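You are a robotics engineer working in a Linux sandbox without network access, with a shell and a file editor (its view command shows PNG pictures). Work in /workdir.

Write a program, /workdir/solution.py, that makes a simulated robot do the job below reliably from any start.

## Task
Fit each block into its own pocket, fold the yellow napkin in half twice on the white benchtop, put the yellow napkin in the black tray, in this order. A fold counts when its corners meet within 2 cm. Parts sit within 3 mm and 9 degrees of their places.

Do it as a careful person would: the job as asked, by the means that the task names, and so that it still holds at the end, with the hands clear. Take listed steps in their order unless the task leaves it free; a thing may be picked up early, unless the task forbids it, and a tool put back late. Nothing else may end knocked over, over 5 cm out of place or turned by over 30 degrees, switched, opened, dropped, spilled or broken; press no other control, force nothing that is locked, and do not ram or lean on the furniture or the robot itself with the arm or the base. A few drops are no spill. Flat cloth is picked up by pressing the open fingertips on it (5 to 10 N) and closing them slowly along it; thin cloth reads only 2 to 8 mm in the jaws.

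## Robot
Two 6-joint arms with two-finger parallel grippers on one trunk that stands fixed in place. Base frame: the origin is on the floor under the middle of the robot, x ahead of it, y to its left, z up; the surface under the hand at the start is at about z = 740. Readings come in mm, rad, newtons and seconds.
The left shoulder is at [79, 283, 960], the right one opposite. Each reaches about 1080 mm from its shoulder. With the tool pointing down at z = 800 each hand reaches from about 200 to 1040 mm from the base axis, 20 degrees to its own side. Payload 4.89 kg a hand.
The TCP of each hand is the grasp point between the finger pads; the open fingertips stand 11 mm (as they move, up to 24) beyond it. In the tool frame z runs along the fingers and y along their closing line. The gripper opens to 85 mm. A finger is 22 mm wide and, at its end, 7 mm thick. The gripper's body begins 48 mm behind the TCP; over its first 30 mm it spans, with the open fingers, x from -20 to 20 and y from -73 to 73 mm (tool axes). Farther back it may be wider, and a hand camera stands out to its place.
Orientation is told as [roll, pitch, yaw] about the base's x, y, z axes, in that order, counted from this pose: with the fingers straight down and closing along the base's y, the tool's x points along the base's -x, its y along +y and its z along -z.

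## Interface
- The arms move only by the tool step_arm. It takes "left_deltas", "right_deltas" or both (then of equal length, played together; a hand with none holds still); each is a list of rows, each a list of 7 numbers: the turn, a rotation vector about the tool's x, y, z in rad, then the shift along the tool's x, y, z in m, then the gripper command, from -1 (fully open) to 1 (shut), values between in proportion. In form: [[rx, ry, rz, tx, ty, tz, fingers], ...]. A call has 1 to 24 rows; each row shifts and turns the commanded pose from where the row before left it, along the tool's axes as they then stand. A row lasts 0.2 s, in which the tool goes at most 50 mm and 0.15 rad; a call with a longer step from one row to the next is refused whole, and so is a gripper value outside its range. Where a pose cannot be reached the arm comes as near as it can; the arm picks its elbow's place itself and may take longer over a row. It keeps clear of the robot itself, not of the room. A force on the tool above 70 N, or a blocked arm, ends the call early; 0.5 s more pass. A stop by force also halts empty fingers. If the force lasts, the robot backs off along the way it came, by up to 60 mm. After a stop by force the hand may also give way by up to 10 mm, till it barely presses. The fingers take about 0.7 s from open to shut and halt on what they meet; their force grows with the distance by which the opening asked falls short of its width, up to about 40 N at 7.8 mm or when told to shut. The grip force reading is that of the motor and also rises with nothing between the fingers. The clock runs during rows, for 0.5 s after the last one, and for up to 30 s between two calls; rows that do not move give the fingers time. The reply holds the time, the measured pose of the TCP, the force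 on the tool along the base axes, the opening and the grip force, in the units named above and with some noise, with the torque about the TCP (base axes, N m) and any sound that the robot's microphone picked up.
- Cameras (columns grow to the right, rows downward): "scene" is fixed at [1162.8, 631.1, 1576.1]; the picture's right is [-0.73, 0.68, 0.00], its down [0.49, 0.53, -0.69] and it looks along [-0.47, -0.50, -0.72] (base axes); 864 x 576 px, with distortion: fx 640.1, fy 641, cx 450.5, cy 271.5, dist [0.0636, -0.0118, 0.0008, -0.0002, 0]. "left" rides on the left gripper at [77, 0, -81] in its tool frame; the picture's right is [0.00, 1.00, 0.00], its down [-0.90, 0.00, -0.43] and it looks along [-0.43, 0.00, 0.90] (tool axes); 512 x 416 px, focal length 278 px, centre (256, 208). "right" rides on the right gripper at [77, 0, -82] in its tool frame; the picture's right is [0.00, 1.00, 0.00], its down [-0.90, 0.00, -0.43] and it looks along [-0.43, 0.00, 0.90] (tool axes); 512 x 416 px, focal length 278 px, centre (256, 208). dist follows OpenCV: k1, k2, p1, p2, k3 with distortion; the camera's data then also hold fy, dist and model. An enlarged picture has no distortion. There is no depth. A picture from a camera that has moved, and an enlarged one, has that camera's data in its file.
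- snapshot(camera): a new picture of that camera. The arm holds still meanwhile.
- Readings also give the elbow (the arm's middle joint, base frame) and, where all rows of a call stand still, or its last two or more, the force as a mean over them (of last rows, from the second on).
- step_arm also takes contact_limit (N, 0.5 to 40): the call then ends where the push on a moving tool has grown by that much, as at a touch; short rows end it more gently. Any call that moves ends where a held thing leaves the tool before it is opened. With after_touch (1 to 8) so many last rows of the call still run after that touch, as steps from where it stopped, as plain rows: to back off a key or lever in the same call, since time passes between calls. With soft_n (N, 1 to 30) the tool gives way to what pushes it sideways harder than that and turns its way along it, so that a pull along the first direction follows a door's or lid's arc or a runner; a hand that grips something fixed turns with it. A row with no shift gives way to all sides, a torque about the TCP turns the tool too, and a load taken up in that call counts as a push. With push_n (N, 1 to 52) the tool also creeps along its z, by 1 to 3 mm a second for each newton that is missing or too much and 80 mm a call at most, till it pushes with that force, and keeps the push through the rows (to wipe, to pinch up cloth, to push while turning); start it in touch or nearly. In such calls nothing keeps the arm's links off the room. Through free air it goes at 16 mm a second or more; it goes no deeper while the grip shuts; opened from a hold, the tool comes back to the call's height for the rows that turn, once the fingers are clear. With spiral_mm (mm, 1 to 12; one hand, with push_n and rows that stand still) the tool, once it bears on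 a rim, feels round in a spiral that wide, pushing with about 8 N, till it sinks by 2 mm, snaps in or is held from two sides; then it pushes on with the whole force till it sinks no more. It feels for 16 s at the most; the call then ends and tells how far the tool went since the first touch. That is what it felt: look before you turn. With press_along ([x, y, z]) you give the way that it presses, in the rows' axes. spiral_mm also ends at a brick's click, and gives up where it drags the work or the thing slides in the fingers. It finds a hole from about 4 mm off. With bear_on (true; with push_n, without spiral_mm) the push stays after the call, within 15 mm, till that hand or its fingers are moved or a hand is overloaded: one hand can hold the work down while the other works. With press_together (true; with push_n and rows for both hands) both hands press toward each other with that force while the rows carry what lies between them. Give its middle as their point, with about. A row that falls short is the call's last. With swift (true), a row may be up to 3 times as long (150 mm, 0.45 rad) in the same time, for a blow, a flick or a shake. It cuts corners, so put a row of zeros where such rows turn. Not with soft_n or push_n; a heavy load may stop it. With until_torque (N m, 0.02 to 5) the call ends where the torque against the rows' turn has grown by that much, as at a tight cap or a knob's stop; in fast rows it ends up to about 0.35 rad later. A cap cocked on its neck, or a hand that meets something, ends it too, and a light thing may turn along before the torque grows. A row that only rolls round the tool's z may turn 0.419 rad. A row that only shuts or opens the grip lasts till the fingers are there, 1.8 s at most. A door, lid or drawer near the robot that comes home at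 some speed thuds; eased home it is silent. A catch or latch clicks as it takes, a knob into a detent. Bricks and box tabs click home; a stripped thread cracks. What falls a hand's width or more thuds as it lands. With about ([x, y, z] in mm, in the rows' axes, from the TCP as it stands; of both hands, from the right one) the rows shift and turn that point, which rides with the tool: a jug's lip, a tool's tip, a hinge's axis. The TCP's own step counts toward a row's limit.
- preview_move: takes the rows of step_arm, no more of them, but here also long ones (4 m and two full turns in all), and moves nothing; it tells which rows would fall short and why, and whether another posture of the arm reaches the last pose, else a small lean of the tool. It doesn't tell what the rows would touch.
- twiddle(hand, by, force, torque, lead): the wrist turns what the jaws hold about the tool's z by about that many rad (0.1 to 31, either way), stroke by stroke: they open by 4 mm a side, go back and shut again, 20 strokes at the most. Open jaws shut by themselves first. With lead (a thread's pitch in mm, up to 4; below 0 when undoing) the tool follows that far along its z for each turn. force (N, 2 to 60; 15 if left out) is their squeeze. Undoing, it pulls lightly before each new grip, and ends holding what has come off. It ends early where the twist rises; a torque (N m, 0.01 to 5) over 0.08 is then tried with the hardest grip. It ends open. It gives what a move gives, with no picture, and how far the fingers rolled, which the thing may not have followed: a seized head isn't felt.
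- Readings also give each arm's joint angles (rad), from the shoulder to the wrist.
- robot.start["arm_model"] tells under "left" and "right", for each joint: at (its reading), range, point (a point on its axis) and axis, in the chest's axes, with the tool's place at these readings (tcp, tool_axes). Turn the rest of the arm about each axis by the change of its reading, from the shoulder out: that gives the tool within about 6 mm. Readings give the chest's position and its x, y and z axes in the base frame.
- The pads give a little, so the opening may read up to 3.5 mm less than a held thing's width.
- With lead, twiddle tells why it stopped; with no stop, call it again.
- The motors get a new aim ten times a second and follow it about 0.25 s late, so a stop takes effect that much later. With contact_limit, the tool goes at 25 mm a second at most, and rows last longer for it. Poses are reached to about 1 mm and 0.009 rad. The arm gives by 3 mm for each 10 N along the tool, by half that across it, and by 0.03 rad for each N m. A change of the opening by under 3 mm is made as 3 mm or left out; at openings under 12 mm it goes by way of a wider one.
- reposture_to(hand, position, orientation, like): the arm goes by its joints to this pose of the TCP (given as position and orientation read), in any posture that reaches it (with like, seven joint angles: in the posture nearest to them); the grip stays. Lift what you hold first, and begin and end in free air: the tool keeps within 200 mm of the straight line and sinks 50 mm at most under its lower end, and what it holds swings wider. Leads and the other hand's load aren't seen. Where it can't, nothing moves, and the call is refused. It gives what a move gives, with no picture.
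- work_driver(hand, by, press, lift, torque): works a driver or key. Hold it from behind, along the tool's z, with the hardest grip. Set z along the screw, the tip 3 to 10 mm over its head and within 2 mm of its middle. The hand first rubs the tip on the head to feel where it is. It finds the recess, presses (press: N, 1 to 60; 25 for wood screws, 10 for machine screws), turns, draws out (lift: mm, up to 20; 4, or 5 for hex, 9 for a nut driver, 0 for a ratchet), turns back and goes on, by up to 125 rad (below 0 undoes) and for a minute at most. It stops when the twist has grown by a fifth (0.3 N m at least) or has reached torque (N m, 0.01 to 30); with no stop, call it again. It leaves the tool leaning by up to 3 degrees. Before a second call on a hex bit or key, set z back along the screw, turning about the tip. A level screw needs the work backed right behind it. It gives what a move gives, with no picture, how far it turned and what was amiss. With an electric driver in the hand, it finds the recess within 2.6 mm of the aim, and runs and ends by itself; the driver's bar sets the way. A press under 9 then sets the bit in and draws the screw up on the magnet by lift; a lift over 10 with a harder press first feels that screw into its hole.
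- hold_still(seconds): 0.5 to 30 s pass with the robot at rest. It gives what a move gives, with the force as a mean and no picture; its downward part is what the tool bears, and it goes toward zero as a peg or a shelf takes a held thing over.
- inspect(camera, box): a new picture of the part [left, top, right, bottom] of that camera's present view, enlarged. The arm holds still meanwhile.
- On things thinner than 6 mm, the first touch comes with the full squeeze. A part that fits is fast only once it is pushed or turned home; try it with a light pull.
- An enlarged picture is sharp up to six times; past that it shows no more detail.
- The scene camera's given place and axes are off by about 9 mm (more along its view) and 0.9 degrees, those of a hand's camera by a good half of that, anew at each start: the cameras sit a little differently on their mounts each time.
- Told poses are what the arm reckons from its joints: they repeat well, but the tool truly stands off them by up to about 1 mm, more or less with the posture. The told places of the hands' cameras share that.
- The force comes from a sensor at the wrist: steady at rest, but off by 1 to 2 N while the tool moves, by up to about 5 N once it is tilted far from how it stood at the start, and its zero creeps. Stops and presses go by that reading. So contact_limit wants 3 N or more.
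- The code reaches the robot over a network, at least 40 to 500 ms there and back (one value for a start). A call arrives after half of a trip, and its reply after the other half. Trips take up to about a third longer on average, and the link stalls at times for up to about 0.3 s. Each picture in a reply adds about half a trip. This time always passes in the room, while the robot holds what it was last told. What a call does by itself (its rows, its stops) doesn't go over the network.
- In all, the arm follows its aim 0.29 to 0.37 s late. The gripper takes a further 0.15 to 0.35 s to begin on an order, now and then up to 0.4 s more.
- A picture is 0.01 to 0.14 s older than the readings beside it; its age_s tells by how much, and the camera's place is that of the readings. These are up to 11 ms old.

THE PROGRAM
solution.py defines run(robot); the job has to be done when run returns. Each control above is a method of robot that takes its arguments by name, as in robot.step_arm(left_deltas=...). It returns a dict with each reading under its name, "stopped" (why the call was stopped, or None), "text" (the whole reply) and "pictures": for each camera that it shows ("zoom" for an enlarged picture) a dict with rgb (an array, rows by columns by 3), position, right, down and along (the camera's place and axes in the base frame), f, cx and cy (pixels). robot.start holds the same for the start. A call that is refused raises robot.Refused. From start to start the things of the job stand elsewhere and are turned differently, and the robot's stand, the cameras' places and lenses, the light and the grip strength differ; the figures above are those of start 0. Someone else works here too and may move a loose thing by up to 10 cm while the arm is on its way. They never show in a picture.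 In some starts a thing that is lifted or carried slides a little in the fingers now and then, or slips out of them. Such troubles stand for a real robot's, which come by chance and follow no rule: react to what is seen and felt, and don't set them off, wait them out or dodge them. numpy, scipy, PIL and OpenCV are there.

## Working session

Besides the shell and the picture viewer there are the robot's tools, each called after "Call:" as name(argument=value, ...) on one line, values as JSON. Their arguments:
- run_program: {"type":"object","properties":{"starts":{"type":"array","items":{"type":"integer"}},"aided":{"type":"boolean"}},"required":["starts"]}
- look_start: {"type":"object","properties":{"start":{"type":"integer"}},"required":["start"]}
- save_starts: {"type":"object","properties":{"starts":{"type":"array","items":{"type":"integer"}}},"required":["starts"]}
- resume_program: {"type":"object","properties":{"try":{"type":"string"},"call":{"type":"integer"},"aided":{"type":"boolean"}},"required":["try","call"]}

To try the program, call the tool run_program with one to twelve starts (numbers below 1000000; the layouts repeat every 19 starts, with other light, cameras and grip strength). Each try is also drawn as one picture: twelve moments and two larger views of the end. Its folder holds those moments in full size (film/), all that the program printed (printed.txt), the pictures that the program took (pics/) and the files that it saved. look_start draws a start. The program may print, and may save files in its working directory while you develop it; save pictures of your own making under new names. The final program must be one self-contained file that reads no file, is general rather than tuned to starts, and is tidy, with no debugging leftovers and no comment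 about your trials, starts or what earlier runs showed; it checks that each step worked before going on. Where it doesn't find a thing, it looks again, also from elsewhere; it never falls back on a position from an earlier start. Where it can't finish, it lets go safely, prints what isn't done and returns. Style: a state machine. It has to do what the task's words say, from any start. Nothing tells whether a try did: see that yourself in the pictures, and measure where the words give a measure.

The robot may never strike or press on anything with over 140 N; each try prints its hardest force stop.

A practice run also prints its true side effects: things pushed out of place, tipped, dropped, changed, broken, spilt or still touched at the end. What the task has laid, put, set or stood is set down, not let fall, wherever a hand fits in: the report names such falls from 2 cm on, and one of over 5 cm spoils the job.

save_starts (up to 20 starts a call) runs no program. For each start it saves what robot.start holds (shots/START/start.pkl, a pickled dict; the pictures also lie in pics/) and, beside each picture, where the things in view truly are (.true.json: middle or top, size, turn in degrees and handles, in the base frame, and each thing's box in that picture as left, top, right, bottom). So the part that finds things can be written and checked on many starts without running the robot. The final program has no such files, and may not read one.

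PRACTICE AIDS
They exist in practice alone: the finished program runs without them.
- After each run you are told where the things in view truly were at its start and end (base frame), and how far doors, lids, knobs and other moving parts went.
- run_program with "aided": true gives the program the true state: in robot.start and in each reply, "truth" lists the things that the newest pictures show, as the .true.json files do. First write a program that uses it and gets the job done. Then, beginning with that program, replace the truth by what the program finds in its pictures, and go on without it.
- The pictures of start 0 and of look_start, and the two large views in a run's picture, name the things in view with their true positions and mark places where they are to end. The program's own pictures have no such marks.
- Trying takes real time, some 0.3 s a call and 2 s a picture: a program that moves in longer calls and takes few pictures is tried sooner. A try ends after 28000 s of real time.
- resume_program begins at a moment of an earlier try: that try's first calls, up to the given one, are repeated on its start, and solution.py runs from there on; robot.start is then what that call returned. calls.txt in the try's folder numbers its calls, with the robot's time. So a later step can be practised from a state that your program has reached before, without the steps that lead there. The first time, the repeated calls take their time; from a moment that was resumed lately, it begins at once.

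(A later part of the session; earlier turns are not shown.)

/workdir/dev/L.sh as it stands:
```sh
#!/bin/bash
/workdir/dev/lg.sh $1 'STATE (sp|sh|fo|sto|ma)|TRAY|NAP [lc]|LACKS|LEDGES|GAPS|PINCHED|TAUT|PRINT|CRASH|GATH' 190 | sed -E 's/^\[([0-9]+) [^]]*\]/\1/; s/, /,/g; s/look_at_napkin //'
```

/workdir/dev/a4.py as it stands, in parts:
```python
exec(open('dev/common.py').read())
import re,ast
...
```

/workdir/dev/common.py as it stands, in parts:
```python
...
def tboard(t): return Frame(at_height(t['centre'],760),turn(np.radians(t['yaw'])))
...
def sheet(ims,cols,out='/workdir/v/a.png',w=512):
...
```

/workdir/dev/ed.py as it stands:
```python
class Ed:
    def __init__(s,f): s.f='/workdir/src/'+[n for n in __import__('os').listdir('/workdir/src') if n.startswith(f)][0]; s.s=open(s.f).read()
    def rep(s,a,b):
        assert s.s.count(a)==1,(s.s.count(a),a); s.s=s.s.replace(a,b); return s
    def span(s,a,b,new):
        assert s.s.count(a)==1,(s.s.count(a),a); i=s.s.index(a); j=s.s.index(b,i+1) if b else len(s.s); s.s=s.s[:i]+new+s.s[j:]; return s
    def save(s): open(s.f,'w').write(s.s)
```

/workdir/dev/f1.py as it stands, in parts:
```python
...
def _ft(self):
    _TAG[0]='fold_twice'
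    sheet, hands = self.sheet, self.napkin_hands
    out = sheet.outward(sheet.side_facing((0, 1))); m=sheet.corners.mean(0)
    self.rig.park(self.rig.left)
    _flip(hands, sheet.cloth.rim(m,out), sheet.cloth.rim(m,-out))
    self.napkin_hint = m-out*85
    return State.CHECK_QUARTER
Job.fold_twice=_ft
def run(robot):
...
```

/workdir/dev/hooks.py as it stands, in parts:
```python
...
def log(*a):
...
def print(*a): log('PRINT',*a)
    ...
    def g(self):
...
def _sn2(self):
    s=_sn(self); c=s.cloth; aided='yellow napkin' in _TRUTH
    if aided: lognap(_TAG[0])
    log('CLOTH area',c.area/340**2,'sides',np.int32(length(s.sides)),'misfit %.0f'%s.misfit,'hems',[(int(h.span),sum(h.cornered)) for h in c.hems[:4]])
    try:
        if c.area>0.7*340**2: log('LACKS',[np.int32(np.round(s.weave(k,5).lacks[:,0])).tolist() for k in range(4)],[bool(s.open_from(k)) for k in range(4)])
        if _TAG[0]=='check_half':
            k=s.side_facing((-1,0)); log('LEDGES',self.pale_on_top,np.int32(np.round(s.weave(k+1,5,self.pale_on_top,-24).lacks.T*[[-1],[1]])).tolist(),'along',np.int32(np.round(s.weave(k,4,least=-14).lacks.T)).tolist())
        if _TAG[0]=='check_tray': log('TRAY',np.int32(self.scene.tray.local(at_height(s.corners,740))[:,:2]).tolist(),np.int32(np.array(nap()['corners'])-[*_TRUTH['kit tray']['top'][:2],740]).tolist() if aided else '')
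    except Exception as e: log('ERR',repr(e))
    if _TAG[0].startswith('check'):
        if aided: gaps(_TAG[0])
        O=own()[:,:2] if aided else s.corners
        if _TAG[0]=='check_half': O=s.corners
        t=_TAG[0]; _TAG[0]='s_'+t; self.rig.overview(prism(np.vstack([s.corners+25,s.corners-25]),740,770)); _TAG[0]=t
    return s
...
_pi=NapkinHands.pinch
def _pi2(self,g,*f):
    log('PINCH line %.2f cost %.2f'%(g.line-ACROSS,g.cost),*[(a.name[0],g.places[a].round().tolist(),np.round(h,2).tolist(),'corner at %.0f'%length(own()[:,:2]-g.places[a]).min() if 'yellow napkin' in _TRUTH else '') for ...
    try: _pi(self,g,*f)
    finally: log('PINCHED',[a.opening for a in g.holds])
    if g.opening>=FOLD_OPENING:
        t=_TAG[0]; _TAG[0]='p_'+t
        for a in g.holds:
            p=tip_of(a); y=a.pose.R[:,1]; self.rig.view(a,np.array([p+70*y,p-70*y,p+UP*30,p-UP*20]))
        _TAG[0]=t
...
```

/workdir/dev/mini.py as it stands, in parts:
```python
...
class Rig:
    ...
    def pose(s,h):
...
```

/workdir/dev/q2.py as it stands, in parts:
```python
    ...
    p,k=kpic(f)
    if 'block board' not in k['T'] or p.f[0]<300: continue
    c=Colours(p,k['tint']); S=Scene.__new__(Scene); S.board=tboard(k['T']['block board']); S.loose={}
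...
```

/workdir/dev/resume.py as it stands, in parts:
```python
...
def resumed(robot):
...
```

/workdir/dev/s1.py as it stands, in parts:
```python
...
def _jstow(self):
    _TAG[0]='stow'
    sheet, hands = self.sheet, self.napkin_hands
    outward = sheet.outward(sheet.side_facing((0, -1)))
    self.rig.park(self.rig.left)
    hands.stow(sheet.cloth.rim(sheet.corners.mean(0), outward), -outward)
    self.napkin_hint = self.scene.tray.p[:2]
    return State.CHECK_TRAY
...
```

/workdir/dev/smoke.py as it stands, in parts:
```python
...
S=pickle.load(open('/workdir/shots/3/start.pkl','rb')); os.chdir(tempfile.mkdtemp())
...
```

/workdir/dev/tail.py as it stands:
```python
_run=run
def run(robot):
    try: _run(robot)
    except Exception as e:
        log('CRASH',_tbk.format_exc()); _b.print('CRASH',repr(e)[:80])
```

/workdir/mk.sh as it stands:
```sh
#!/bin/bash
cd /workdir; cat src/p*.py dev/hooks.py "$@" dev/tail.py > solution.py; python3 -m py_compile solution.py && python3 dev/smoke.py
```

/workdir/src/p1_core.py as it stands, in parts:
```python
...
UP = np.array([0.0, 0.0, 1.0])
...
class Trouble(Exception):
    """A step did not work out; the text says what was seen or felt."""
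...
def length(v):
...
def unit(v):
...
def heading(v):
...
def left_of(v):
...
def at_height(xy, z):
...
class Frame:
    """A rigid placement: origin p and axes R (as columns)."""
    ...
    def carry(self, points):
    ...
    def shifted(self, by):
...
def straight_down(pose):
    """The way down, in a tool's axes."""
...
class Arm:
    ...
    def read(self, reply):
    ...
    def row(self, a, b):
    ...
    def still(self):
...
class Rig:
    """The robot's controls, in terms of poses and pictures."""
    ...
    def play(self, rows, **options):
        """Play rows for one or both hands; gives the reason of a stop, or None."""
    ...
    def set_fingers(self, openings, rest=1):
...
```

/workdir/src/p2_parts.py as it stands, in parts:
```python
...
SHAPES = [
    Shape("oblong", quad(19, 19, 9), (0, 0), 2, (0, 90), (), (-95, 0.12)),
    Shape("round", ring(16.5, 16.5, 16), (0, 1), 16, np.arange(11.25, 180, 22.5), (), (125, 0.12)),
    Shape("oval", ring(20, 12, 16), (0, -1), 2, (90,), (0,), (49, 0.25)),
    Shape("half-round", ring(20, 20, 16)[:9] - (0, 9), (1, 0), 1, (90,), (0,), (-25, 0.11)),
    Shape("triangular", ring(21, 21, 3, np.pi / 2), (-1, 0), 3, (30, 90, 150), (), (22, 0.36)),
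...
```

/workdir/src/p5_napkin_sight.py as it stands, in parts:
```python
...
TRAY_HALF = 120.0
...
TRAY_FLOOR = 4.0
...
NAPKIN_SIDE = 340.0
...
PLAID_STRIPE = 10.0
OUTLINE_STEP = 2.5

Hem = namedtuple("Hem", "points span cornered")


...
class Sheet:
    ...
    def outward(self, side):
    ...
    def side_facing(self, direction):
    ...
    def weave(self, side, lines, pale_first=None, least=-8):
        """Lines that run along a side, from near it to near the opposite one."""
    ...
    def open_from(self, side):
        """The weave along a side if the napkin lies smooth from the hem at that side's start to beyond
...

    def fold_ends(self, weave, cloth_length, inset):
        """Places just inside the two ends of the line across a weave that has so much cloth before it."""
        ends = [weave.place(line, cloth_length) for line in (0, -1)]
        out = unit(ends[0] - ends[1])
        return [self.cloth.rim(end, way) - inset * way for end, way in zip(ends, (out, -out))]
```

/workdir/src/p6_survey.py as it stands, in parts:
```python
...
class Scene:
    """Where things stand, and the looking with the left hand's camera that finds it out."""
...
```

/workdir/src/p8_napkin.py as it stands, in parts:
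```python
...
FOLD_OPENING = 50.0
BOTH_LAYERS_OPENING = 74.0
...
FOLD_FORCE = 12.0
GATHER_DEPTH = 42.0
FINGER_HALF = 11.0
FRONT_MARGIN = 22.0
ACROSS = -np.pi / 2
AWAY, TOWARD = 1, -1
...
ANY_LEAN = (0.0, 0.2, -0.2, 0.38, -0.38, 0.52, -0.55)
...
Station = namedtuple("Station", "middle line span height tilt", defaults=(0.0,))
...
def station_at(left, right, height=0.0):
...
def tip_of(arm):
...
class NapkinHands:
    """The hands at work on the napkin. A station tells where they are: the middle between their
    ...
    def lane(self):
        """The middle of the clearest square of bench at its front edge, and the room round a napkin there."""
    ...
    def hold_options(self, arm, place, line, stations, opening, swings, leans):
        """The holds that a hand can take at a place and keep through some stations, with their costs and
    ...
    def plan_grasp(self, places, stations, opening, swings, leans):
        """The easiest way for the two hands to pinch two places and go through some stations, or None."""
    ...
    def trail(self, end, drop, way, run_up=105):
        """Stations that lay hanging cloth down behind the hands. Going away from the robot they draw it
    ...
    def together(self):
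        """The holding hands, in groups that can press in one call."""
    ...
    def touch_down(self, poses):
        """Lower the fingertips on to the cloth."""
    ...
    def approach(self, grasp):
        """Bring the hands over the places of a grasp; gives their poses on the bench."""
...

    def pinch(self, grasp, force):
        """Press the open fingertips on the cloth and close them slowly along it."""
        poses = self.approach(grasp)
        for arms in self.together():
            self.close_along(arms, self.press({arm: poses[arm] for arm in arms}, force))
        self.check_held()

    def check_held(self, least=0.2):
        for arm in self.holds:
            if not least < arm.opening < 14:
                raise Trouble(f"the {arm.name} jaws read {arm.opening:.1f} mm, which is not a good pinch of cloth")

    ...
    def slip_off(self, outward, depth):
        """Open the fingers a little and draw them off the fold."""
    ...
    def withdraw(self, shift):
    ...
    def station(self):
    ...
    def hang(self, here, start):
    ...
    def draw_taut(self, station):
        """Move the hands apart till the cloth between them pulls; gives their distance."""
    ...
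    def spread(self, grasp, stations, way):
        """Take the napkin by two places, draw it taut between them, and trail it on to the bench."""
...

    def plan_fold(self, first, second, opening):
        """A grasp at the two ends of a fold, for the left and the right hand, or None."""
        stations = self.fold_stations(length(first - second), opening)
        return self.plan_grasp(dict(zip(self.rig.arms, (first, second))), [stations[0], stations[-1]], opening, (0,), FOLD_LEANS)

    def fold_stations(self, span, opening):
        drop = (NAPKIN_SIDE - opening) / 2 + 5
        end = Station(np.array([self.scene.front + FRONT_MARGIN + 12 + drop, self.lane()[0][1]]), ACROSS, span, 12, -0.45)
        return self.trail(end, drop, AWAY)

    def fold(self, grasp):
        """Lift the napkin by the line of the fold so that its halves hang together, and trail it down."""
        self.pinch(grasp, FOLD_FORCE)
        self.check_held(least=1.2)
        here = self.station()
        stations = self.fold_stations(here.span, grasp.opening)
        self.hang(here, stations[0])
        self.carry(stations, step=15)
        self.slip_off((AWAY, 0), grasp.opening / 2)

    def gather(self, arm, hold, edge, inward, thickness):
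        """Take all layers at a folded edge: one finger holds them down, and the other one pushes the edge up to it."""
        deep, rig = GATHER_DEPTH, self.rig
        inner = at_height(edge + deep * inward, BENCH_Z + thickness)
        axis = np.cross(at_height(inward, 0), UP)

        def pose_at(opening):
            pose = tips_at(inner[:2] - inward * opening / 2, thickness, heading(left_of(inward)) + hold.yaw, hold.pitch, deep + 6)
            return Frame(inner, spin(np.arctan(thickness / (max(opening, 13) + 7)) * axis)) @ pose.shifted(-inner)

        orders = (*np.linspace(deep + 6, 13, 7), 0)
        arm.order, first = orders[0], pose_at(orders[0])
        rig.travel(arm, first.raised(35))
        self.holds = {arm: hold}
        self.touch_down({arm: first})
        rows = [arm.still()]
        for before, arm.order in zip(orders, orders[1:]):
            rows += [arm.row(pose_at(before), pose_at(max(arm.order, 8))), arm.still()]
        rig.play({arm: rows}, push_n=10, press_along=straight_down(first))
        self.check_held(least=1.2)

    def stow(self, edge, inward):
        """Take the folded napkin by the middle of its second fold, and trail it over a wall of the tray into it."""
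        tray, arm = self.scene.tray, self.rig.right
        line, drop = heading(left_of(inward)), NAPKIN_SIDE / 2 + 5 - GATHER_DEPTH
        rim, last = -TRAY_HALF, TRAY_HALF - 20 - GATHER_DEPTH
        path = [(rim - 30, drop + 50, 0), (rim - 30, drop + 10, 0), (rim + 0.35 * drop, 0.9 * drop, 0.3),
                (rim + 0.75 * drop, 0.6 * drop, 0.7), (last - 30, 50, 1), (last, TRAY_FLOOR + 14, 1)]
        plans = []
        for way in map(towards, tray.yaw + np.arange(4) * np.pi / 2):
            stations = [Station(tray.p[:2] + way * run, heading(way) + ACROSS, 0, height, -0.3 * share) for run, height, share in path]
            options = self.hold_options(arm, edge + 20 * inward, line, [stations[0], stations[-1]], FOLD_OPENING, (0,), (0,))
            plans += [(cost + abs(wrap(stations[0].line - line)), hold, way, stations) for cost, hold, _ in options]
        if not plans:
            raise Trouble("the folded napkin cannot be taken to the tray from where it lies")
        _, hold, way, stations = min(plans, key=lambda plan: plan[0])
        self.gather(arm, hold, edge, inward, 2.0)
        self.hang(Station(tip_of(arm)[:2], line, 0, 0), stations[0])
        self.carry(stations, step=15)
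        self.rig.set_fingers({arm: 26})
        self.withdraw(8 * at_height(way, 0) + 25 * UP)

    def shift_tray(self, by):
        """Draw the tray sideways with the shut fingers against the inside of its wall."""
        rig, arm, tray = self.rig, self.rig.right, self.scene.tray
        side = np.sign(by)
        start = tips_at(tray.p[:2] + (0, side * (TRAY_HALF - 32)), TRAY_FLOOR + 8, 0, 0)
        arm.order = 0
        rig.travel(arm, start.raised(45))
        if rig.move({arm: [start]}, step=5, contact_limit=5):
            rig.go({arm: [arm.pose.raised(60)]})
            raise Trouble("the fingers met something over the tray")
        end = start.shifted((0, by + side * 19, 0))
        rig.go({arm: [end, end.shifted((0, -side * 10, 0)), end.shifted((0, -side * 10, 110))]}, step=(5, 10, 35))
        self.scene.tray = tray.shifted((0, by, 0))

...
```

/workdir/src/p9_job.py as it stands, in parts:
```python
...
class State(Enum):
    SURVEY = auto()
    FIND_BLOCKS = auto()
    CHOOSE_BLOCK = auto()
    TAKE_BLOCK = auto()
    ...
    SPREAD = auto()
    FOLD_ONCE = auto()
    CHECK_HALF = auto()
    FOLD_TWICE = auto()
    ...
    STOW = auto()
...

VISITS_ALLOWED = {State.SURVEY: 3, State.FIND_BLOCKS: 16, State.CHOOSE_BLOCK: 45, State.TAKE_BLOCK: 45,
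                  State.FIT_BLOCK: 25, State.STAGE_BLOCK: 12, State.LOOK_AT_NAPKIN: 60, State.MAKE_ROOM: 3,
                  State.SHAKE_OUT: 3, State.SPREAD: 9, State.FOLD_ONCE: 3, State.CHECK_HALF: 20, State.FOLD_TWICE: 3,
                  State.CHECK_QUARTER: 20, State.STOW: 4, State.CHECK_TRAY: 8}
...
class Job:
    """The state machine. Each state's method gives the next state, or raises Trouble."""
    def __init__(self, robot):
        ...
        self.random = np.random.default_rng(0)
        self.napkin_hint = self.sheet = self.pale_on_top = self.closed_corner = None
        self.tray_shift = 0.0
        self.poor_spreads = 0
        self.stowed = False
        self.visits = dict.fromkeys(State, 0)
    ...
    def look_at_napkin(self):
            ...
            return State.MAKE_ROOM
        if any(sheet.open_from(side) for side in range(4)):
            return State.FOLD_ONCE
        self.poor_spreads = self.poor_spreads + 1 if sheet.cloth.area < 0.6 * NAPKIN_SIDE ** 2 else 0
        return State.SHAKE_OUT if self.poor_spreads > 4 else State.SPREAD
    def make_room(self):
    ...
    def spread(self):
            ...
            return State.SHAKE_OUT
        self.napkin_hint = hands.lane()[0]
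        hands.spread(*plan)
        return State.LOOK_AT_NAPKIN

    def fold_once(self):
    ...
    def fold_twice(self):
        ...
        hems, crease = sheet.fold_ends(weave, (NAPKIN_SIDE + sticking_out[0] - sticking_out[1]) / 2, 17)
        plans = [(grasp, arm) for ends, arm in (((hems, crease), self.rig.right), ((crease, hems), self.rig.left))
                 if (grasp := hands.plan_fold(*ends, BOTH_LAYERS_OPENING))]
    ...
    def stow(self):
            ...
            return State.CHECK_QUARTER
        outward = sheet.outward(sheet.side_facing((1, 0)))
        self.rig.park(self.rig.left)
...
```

```bash
cd /workdir; cp -r src src_037; python3 - <<'EOF'
exec(open('dev/ed.py').read())
e=Ed('p5')
e.rep('''Hem = namedtuple("Hem", "points span cornered")
''','''FLAT_SIDE = 335.0

Hem = namedtuple("Hem", "points span cornered")
Slack = namedtuple("Slack", "amount ends")
''')
e.rep('''OUTLINE_STEP = 2.5

FLAT''','''OUTLINE_STEP = 2.5
FLAT''')
e.rep('''    def fold_ends(self''','''    def slacks(self):
        """By how much each edge, and then each diagonal, is shorter than on a flat, square napkin, with places at its ends."""
        edges, diagonals = [], []
        for corner, side in zip(self.corners, self.sides):
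            way = unit(side)
            a, b = (self.cloth.rim(corner + side / 2 + 20 * left_of(way), end * way) for end in (-1, 1))
            edges.append(Slack(FLAT_SIDE - length(b - a), (a + 14 * way, b - 14 * way)))
        lines = self.corners[2:] - self.corners[:2]
        for corner, line, other in zip(self.corners, lines, lines[::-1]):
            inset = 35 * unit(line)
            diagonals.append(Slack((length(other) - length(line)) / np.sqrt(2), (corner + inset, corner + line - inset)))
        return edges, diagonals

    def fold_ends(self''')
e.save()
e=Ed('p8')
e.rep('''    def pinch(self, grasp, force):
        """Press the open fingertips on the cloth and close them slowly along it."""
        poses = self.approach(grasp)
        for arms in self.together():
''','''    def pinch(self, grasp, force, first=None):
        """Press the open fingertips on the cloth and close them slowly along it, with one hand first if it is named."""
        poses = self.approach(grasp)
        for arms in [[first], [self.rig.other(first)]] if first else self.together():
''')
e.rep('''    def plan_fold(self''','''    def plan_tug(self, anchor, place, by):
        """A grasp with which one hand holds the cloth down while the other draws a place away from it,
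        and that other hand; or None."""
        way, plans = unit(place - anchor), []
        for puller, reach in product(self.rig.arms, (1.0, 0.6)):
            places = {puller: place, self.rig.other(puller): place + max(reach * length(place - anchor), 150) * -way}
            left, right = (places[arm] + (arm is puller) * by * way for arm in self.rig.arms)
            grasp = self.plan_grasp(places, [station_at(left, right)], 0.0, (0, 0.8, -0.8, 1.57, -1.57), ANY_LEAN)
            if grasp:
                plans.append((grasp.cost + abs(grasp.holds[puller].pitch) + 3 * (1 - reach), grasp, puller))
        return min(plans, key=lambda plan: plan[0])[1:] if plans else None

    def tug(self, grasp, puller, by):
        """Smooth the cloth between the two hands' shut fingers."""
        rig, holder = self.rig, self.rig.other(puller)
        way = at_height(unit(grasp.places[puller] - grasp.places[holder]), 0)
        poses = self.approach(grasp)
        self.touch_down(poses)
        rig.play({holder: [holder.still()] * 3}, push_n=14, bear_on=True, press_along=straight_down(holder.pose))
        count = int(by / 6) + 2
        rows = [puller.still()] * 3 + [puller.row(puller.pose, puller.pose.shifted(way * by / count))] * count
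        rig.play({puller: rows + [puller.still()]}, push_n=9, press_along=straight_down(puller.pose))
        self.withdraw(25 * UP)

    def plan_fold(self''')
e.span('''    def fold_stations(self''','''    def gather(self''','''    def fold_stations(self, span, opening):
        drop = (NAPKIN_SIDE - opening) / 2 + 5
        x = self.scene.front + FRONT_MARGIN + 12 + drop + 40 * (span < NAPKIN_SIDE / 2)
        return self.trail(Station(np.array([x, self.lane()[0][1]]), ACROSS, span, 12, -0.45), drop, AWAY)

    def fold(self, grasp, first=None):
        """Lift the napkin by the line of the fold so that its halves hang together, and trail it down."""
        self.pinch(grasp, FOLD_FORCE, first)
        here = self.station()
        start = self.fold_stations(here.span, grasp.opening)[0]
        self.hang(here, start)
        span = here.span if first else self.draw_taut(start) - 4
        self.carry(self.fold_stations(span, grasp.opening), step=15)
        self.slip_off((AWAY, 0), grasp.opening / 2)

''')
e.span('''    def stow(self, edge''','''    def shift_tray(self''','''    def stow(self, edge, inward):
        """Take the folded napkin by the middle of a folded edge, and draw it low over a wall of the tray into it."""
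        tray, arm = self.scene.tray, self.rig.right
        way = min(map(towards, tray.yaw + np.arange(4) * np.pi / 2), key=lambda way: way @ inward)
        line, rim, last = heading(left_of(inward)), -TRAY_HALF, TRAY_HALF - 22 - GATHER_DEPTH
        path = [(rim - 10, DRAG_HEIGHT, 0.6), (rim + 40, DRAG_HEIGHT, 0.6), (last - 40, 36, 0.5), (last, TRAY_FLOOR + 12, 0.3)]
        stations = [Station(tray.p[:2] + way * run, heading(way) + ACROSS, 0, height, -tilt) for run, height, tilt in path]
        options = self.hold_options(arm, edge + 20 * inward, line, [stations[0], stations[-1]], FOLD_OPENING, (0,), ANY_LEAN[:3])
        if not options:
            raise Trouble("the folded napkin cannot be taken to the tray from where it lies")
        self.gather(arm, min(options, key=lambda option: option[0])[1], edge, inward, 2.0)
        tip = tip_of(arm)[:2]
        rise = [Station(tip - 6 * inward, line, 0, 14, -0.1), Station(tip - 38 * inward, line, 0, DRAG_HEIGHT - 4, -0.55)]
        self.carry(rise + stations, step=10)
        self.rig.set_fingers({arm: 26})
        self.withdraw(8 * at_height(way, 0) + 25 * UP)

''')
e.rep('''GATHER_DEPTH = 42.0
''','''GATHER_DEPTH = 42.0
DRAG_HEIGHT = 62.0
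''')
e.rep('''        rig.play({arm: rows}, push_n=10, press_along=straight_down(first))
        self.check_held(least=1.2)''','''        rig.play({arm: rows}, push_n=10, press_along=straight_down(first))
        self.check_held(least=3.2)''')
e.rep("def check_held(self, least=0.2):","def check_held(self, least=-1.0):")
e.save()
e=Ed('p9')
e.rep('''    FOLD_ONCE = auto()
''','''    SMOOTH = auto()
    FOLD_ONCE = auto()
''')
e.rep("State.SPREAD: 9, ","State.SPREAD: 12, State.SMOOTH: 40, ")
e.rep("self.sheet = self.pale_on_top = self.closed_corner = None","self.sheet = self.pale_on_top = self.closed_corner = self.pleat = None")
e.rep("self.poor_spreads = 0\n        self.stowed","self.poor_spreads = self.tugs = 0\n        self.stowed")
e.rep('''        if any(sheet.open_from(side) for side in range(4)):
            return State.FOLD_ONCE
''','''        if self.tugs and sheet.cloth.area > 0.72 * NAPKIN_SIDE ** 2 or any(sheet.open_from(side) for side in range(4)):
            return State.SMOOTH
''')
e.rep('''        self.napkin_hint = hands.lane()[0]
        hands.spread(*plan)
        return State.LOOK_AT_NAPKIN
''','''        self.napkin_hint, self.tugs = hands.lane()[0], 0
        hands.spread(*plan)
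        self.pleat = np.mean(list(hands.let_go_at.values()), 0)
        return State.LOOK_AT_NAPKIN

    def smooth(self):
        """Draw out the pleat that the spreading has left, and then square the weave."""
        hands, pleat = self.napkin_hands, self.sheet.cloth.middle if self.pleat is None else self.pleat
        edge, diagonal = (max(slacks, key=lambda slack: slack.amount) for slacks in self.sheet.slacks())
        if edge.amount < 8 + self.tugs and diagonal.amount < 4 + self.tugs / 2:
            return State.FOLD_ONCE
        slack = edge if edge.amount >= 8 + self.tugs else diagonal
        anchor, place = sorted(slack.ends, key=lambda end: -length(end - pleat))
        plan = self.tugs < 7 and hands.plan_tug(anchor, place, slack.amount + 6)
        if not plan:
            return State.SPREAD
        self.tugs += 1
        hands.tug(*plan, slack.amount + 6)
        return State.LOOK_AT_NAPKIN
''')
e.span('''        plans = [(grasp, arm) for ends''','''        return State.CHECK_QUARTER
''','''        grasp = hands.plan_fold(hems, crease, BOTH_LAYERS_OPENING)
        if grasp is None:
            return State.SPREAD
        self.napkin_hint = hands.lane()[0] - (NAPKIN_SIDE / 8, 0)
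        hands.fold(grasp, first=self.rig.right)
        self.closed_corner = hands.let_go_at[self.rig.right]
''')
e.rep("sheet.outward(sheet.side_facing((1, 0)))","sheet.outward(sheet.side_facing((0, -1)))")
e.save()
s=open('dev/hooks.py').read()
s=s.replace("def _pi2(self,g,*f):","def _pi2(self,g,*f):")
s+='''
_tu=NapkinHands.tug
def _tu2(self,g,puller,by):
    log('TUG by %.0f'%by,puller.name[0],*[(a.name[0],g.places[a].round().tolist(),np.round(h,2).tolist()) for a,h in g.holds.items()]); _tu(self,g,puller,by)
NapkinHands.tug=_tu2
_sm=Job.smooth
def _sm2(self):
    log('SLACK',[[int(s.amount) for s in g] for g in self.sheet.slacks()]); return _sm(self)
Job.smooth=_sm2
'''
open('dev/hooks.py','w').write(s)
EOF
sed -i "s/'STATE (sp|sh|fo|sto|ma)|/'STATE (sp|sh|fo|sto|ma)|SLACK|TUG|/; s/|LACKS|/|/" dev/L.sh
cat > dev/g3.py <<'EOF'
def run(robot):
    job=resumed(robot); VISITS_ALLOWED.update({State.SHAKE_OUT:0,State.SPREAD:2,State.FIND_BLOCKS:0,State.STOW:2,State.FOLD_ONCE:1})
    job.look_at_napkin()
    if job.napkin_hands.lane()[1]<8: job.make_room(); job.look_at_napkin()
    job.run(State.SPREAD)
EOF
./mk.sh; ./mk.sh dev/resume.py dev/g3.py
cat > dev/q3.py <<'EOF'
exec(open('dev/common.py').read())
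# feasibility of tugs / fold 2 / stow over layouts
for i in range(19):
    st,T=start(i)
    class R: start=st
    rig=Rig(R); S=Scene(rig); S.board=tboard(T['block board']); t=T.get('black tray') or T['kit tray']; c=(t.get('centre') or t.get('top'))
    S.tray=Frame(at_height(c,740)); S.front=c[0]-195; S.seated=set(SHAPES); H=NapkinHands(rig,S)
    if H.lane()[1]<8: S.tray=S.tray.shifted((0,-min(42.0, 2 * (16 - H.lane()[1])),0))
    m=H.lane()[0]; out=[]; t0=time.time()
    for way in (1,-1):
        for sy in (1,-1):
            p=H.plan_tug(m+(-way*153,sy*148),m+(way*85,sy*148),75); out.append('-' if not p else '%s%.1f/%.0f'%(p[1].name[0],p[0].holds[p[1]].pitch,length(np.subtract(*p[0].places.values()))))
        p=H.plan_tug(m+(way*148,153),m+(way*148,-153),15); out.append('-' if not p else 'h%.1f'%p[0].cost)
        p=H.plan_tug(m+(way*143,143),m+(-way*143,-143),15); out.append('-' if not p else 'd%.1f'%p[0].cost)
    x=S.front+30; g=H.plan_fold(np.array([x+17,m[1]]),np.array([x+153,m[1]]),74)
    print(i,S.front,m[1],*out,'fold2',g and round(g.cost,1),'%.0fs'%(time.time()-t0))
EOF
timeout 550 python3 dev/q3.py
```

```text
smoke ok
smoke ok
0 575.0 -76.0 l-0.0/238 r0.0/238 h0.4 d0.4 r0.2/238 l-0.0/238 h0.0 d0.0 fold2 0.8 4s
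1 425.0 -24.0 l-0.0/238 r-0.0/238 h0.0 d0.0 l-0.0/238 l-0.0/238 h0.0 d0.0 fold2 0.6 4s
2 475.0 -76.0 l-0.0/238 r0.0/238 h0.0 d0.0 l-0.0/238 l-0.0/238 h0.0 d0.0 fold2 0.6 4s
3 475.0 -132.0 l-0.0/238 r0.0/238 h0.0 d0.0 l-0.0/238 l-0.0/238 h0.0 d0.0 fold2 0.6 4s
4 425.0 0.0 l-0.0/238 r-0.0/238 h0.0 d0.0 l-0.0/238 l-0.0/238 h0.0 d0.0 fold2 0.6 5s
5 225.0 0.0 l-0.0/238 l-0.0/238 h0.0 d0.0 l-0.0/238 l-0.0/238 h0.0 d0.0 fold2 0.6 4s
6 525.0 -52.0 l-0.0/238 r0.0/238 h0.0 d0.0 r-0.0/238 l-0.0/238 h0.0 d0.0 fold2 0.6 4s
7 475.0 -132.0 l-0.0/238 r0.0/238 h0.0 d0.0 l-0.0/238 l-0.0/238 h0.0 d0.0 fold2 0.6 5s
8 275.0 -154.0 l-0.0/238 r0.0/238 h0.0 d0.4 l-0.0/238 l-0.0/238 h0.4 d0.0 fold2 0.6 5s
9 425.0 -30.0 l-0.0/238 r-0.0/238 h0.0 d0.0 l-0.0/238 l-0.0/238 h0.0 d0.0 fold2 0.6 5s
10 425.0 -26.0 l-0.0/238 r-0.0/238 h0.0 d0.0 r-0.0/238 l-0.0/238 h0.0 d0.0 fold2 0.6 5s
11 575.0 -18.0 l-0.0/238 r-0.0/238 h0.0 d0.0 r-0.0/238 l-0.0/238 h0.0 d0.0 fold2 0.6 3s
12 475.0 -66.0 l-0.0/238 r0.0/238 h0.0 d0.0 r-0.0/238 l-0.0/238 h0.0 d0.0 fold2 0.6 3s
13 375.0 -64.0 l-0.0/238 r0.0/238 h0.0 d0.0 l-0.0/238 l-0.0/238 h0.0 d0.0 fold2 0.6 5s
14 575.0 -120.0 l0.2/238 r0.0/238 h0.7 d0.6 r0.2/238 l-0.2/238 h0.0 d0.0 fold2 0.8 3s
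15 575.0 -222.0 r-0.0/238 r0.0/238 h1.1 d1.1 l-0.2/238 l-0.4/238 h0.0 d0.0 fold2 1.7 3s
16 575.0 -76.0 l-0.0/238 r0.0/238 h0.4 d0.4 r0.2/238 l-0.0/238 h0.0 d0.0 fold2 0.6 3s
17 475.0 -134.0 l-0.0/238 r0.0/238 h0.0 d0.0 l-0.0/238 l-0.0/238 h0.0 d0.0 fold2 0.6 4s
18 475.0 -38.0 l-0.0/238 r-0.0/238 h0.0 d0.0 r-0.0/238 l-0.0/238 h0.0 d0.0 fold2 0.6 4s
```

```bash
cd /workdir; wc -l src/*.py; cat mk.sh; cat dev/g3.py; cat dev/resume.py
```

```text
   490 src/p1_core.py
    78 src/p2_parts.py
   350 src/p3_sight.py
   103 src/p4_grips.py
   281 src/p5_napkin_sight.py
   202 src/p6_survey.py
   179 src/p7_blocks.py
   463 src/p8_napkin.py
   243 src/p9_job.py
  2389 total
#!/bin/bash
cd /workdir; cat src/p*.py dev/hooks.py "$@" dev/tail.py > solution.py; python3 -m py_compile solution.py && python3 dev/smoke.py
def run(robot):
    job=resumed(robot); VISITS_ALLOWED.update({State.SHAKE_OUT:0,State.SPREAD:2,State.FIND_BLOCKS:0,State.STOW:2,State.FOLD_ONCE:1})
    job.look_at_napkin()
    if job.napkin_hands.lane()[1]<8: job.make_room(); job.look_at_napkin()
    job.run(State.SPREAD)
_D={'model': {'left': {'at': [0.05637, 0.22811, 0.0, 1.54165, 1.77064, 1.57045, 0.0562], 'range': [[-2.96706, 2.96706], [-1.65806, 1.95477], [0.0, 0.0], [0.03491, 2.86234], [-1.15192, 4.76475], [-2.96706, 2.96706], [-3.05433, 3.05433]], 'point': [[60.0, 420.0, 0.0], [52.2, 282.2, 0.0], [52.2, 282.2, 0.0], [155.5, 407.6, 414.0], [539.2, 386.0, 336.5], [532.1, 259.2, 336.5], [632.0, 253.5, 236.6]], 'axis': [[0.0, 0.0, -1.0], [0.0563, 0.9984, 0.0], [0.0, 0.0, 0.0], [0.0563, 0.9984, 0.0], [-0.0563, -0.9984, 0.0], [0.9984, -0.0563, 0.0009], [-0.0008, 0.0003, 1.0]], 'slides': [False, False, False, False, False, False, False], 'tcp': [632.1, 253.5, 94.6], 'tool_axes': [[-1.0, 0.0001, -0.0008], [0.0001, 1.0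, -0.0003], [0.0008, -0.0003, -1.0]]}, 'right': {'at': [-0.09495, 0.24051, 0.0, 1.71391, 1.95512, 1.57097, -0.09477], 'range': [[-2.96706, 2.96706], [-1.65806, 1.95477], [0.0, 0.0], [0.03491, 2.86234], [-1.15192, 4.76475], [-2.96706, 2.96706], [-3.05433, 3.05433]], 'point': [[60.0, -420.0, 0.0], [73.1, -282.6, 0.0], [73.1, -282.6, 0.0], [161.4, -422.6, 412.8], [523.3, -457.1, 266.0], [535.3, -330.7, 266.0], [635.0, -340.2, 166.1]], 'axis': [[0.0, 0.0, 1.0], [0.0948, 0.9955, 0.0], [0.0, 0.0, 0.0], [0.0948, 0.9955, 0.0], [-0.0948, -0.9955, 0.0], [-0.9955, 0.0948, -0.0006], [0.0006, -0.0002, -1.0]], 'slides': [False, False, False, False, False, False, False], 'tcp': [635.0, -340.2, 24.1], 'tool_axes': [[-1.0, 0.0001, -0.0006], [0.0001, 1.0, -0.0002], [0.0006, -0.0002, -1.0]]}}, 'chest': [0.1, 0.1, 960.1], 'fix': [[-3.3265528304944127, -0.7284228611250457, -0.35675427953181627], [[0.999994875993356, 0.00038769098928279105, 0.0031776851211895276], [-0.0003715248396605019, 0.9999869951134364, -0.0050864106493441735], [-0.0031796157513315363, 0.0050852039975870685, 0.9999820152102621]]], 'tints': {'scene': [1.0186335403726707, 1.0272108843537415, 0.9540000000000001], 'left': [1.0870445344129556, 1.008298755186722, 0.9054054054054054]}, 'board': [955.0, 77.0, 40.0], 'tray': [770.0, -486.0]}
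def resumed(robot):
    _pk.dump(_D,open('shim.pkl','wb'))
    class P:
        Refused=robot.Refused
        def __getattr__(s,n): return getattr(robot,n)
    p=P(); r=dict(robot.hold_still(seconds=0.5)); pics={}
    for c in ('left','right','scene'):
        q=robot.snapshot(camera=c); pics[c]=q['pictures'][c]; _note(q)
    r.update(arm_model=_D['model'],pictures=pics); r['chest position']=_D['chest']; p.start=r
    job=Job(p); S=job.scene; job.rig.left.fix=Frame(*_D['fix']); S.tints.update({k:np.array(v) for k,v in _D['tints'].items()})
    S.board=Frame([*_D['board'][:2],760],turn(np.radians(_D['board'][2]))); S.tray=Frame([*_D['tray'],740]); S.front=_D['tray'][0]-197; S.seated=set(SHAPES)
    _SC[0]=S; return job
def run(robot):
    resumed(robot).run(State.CHECK_QUARTER)
```

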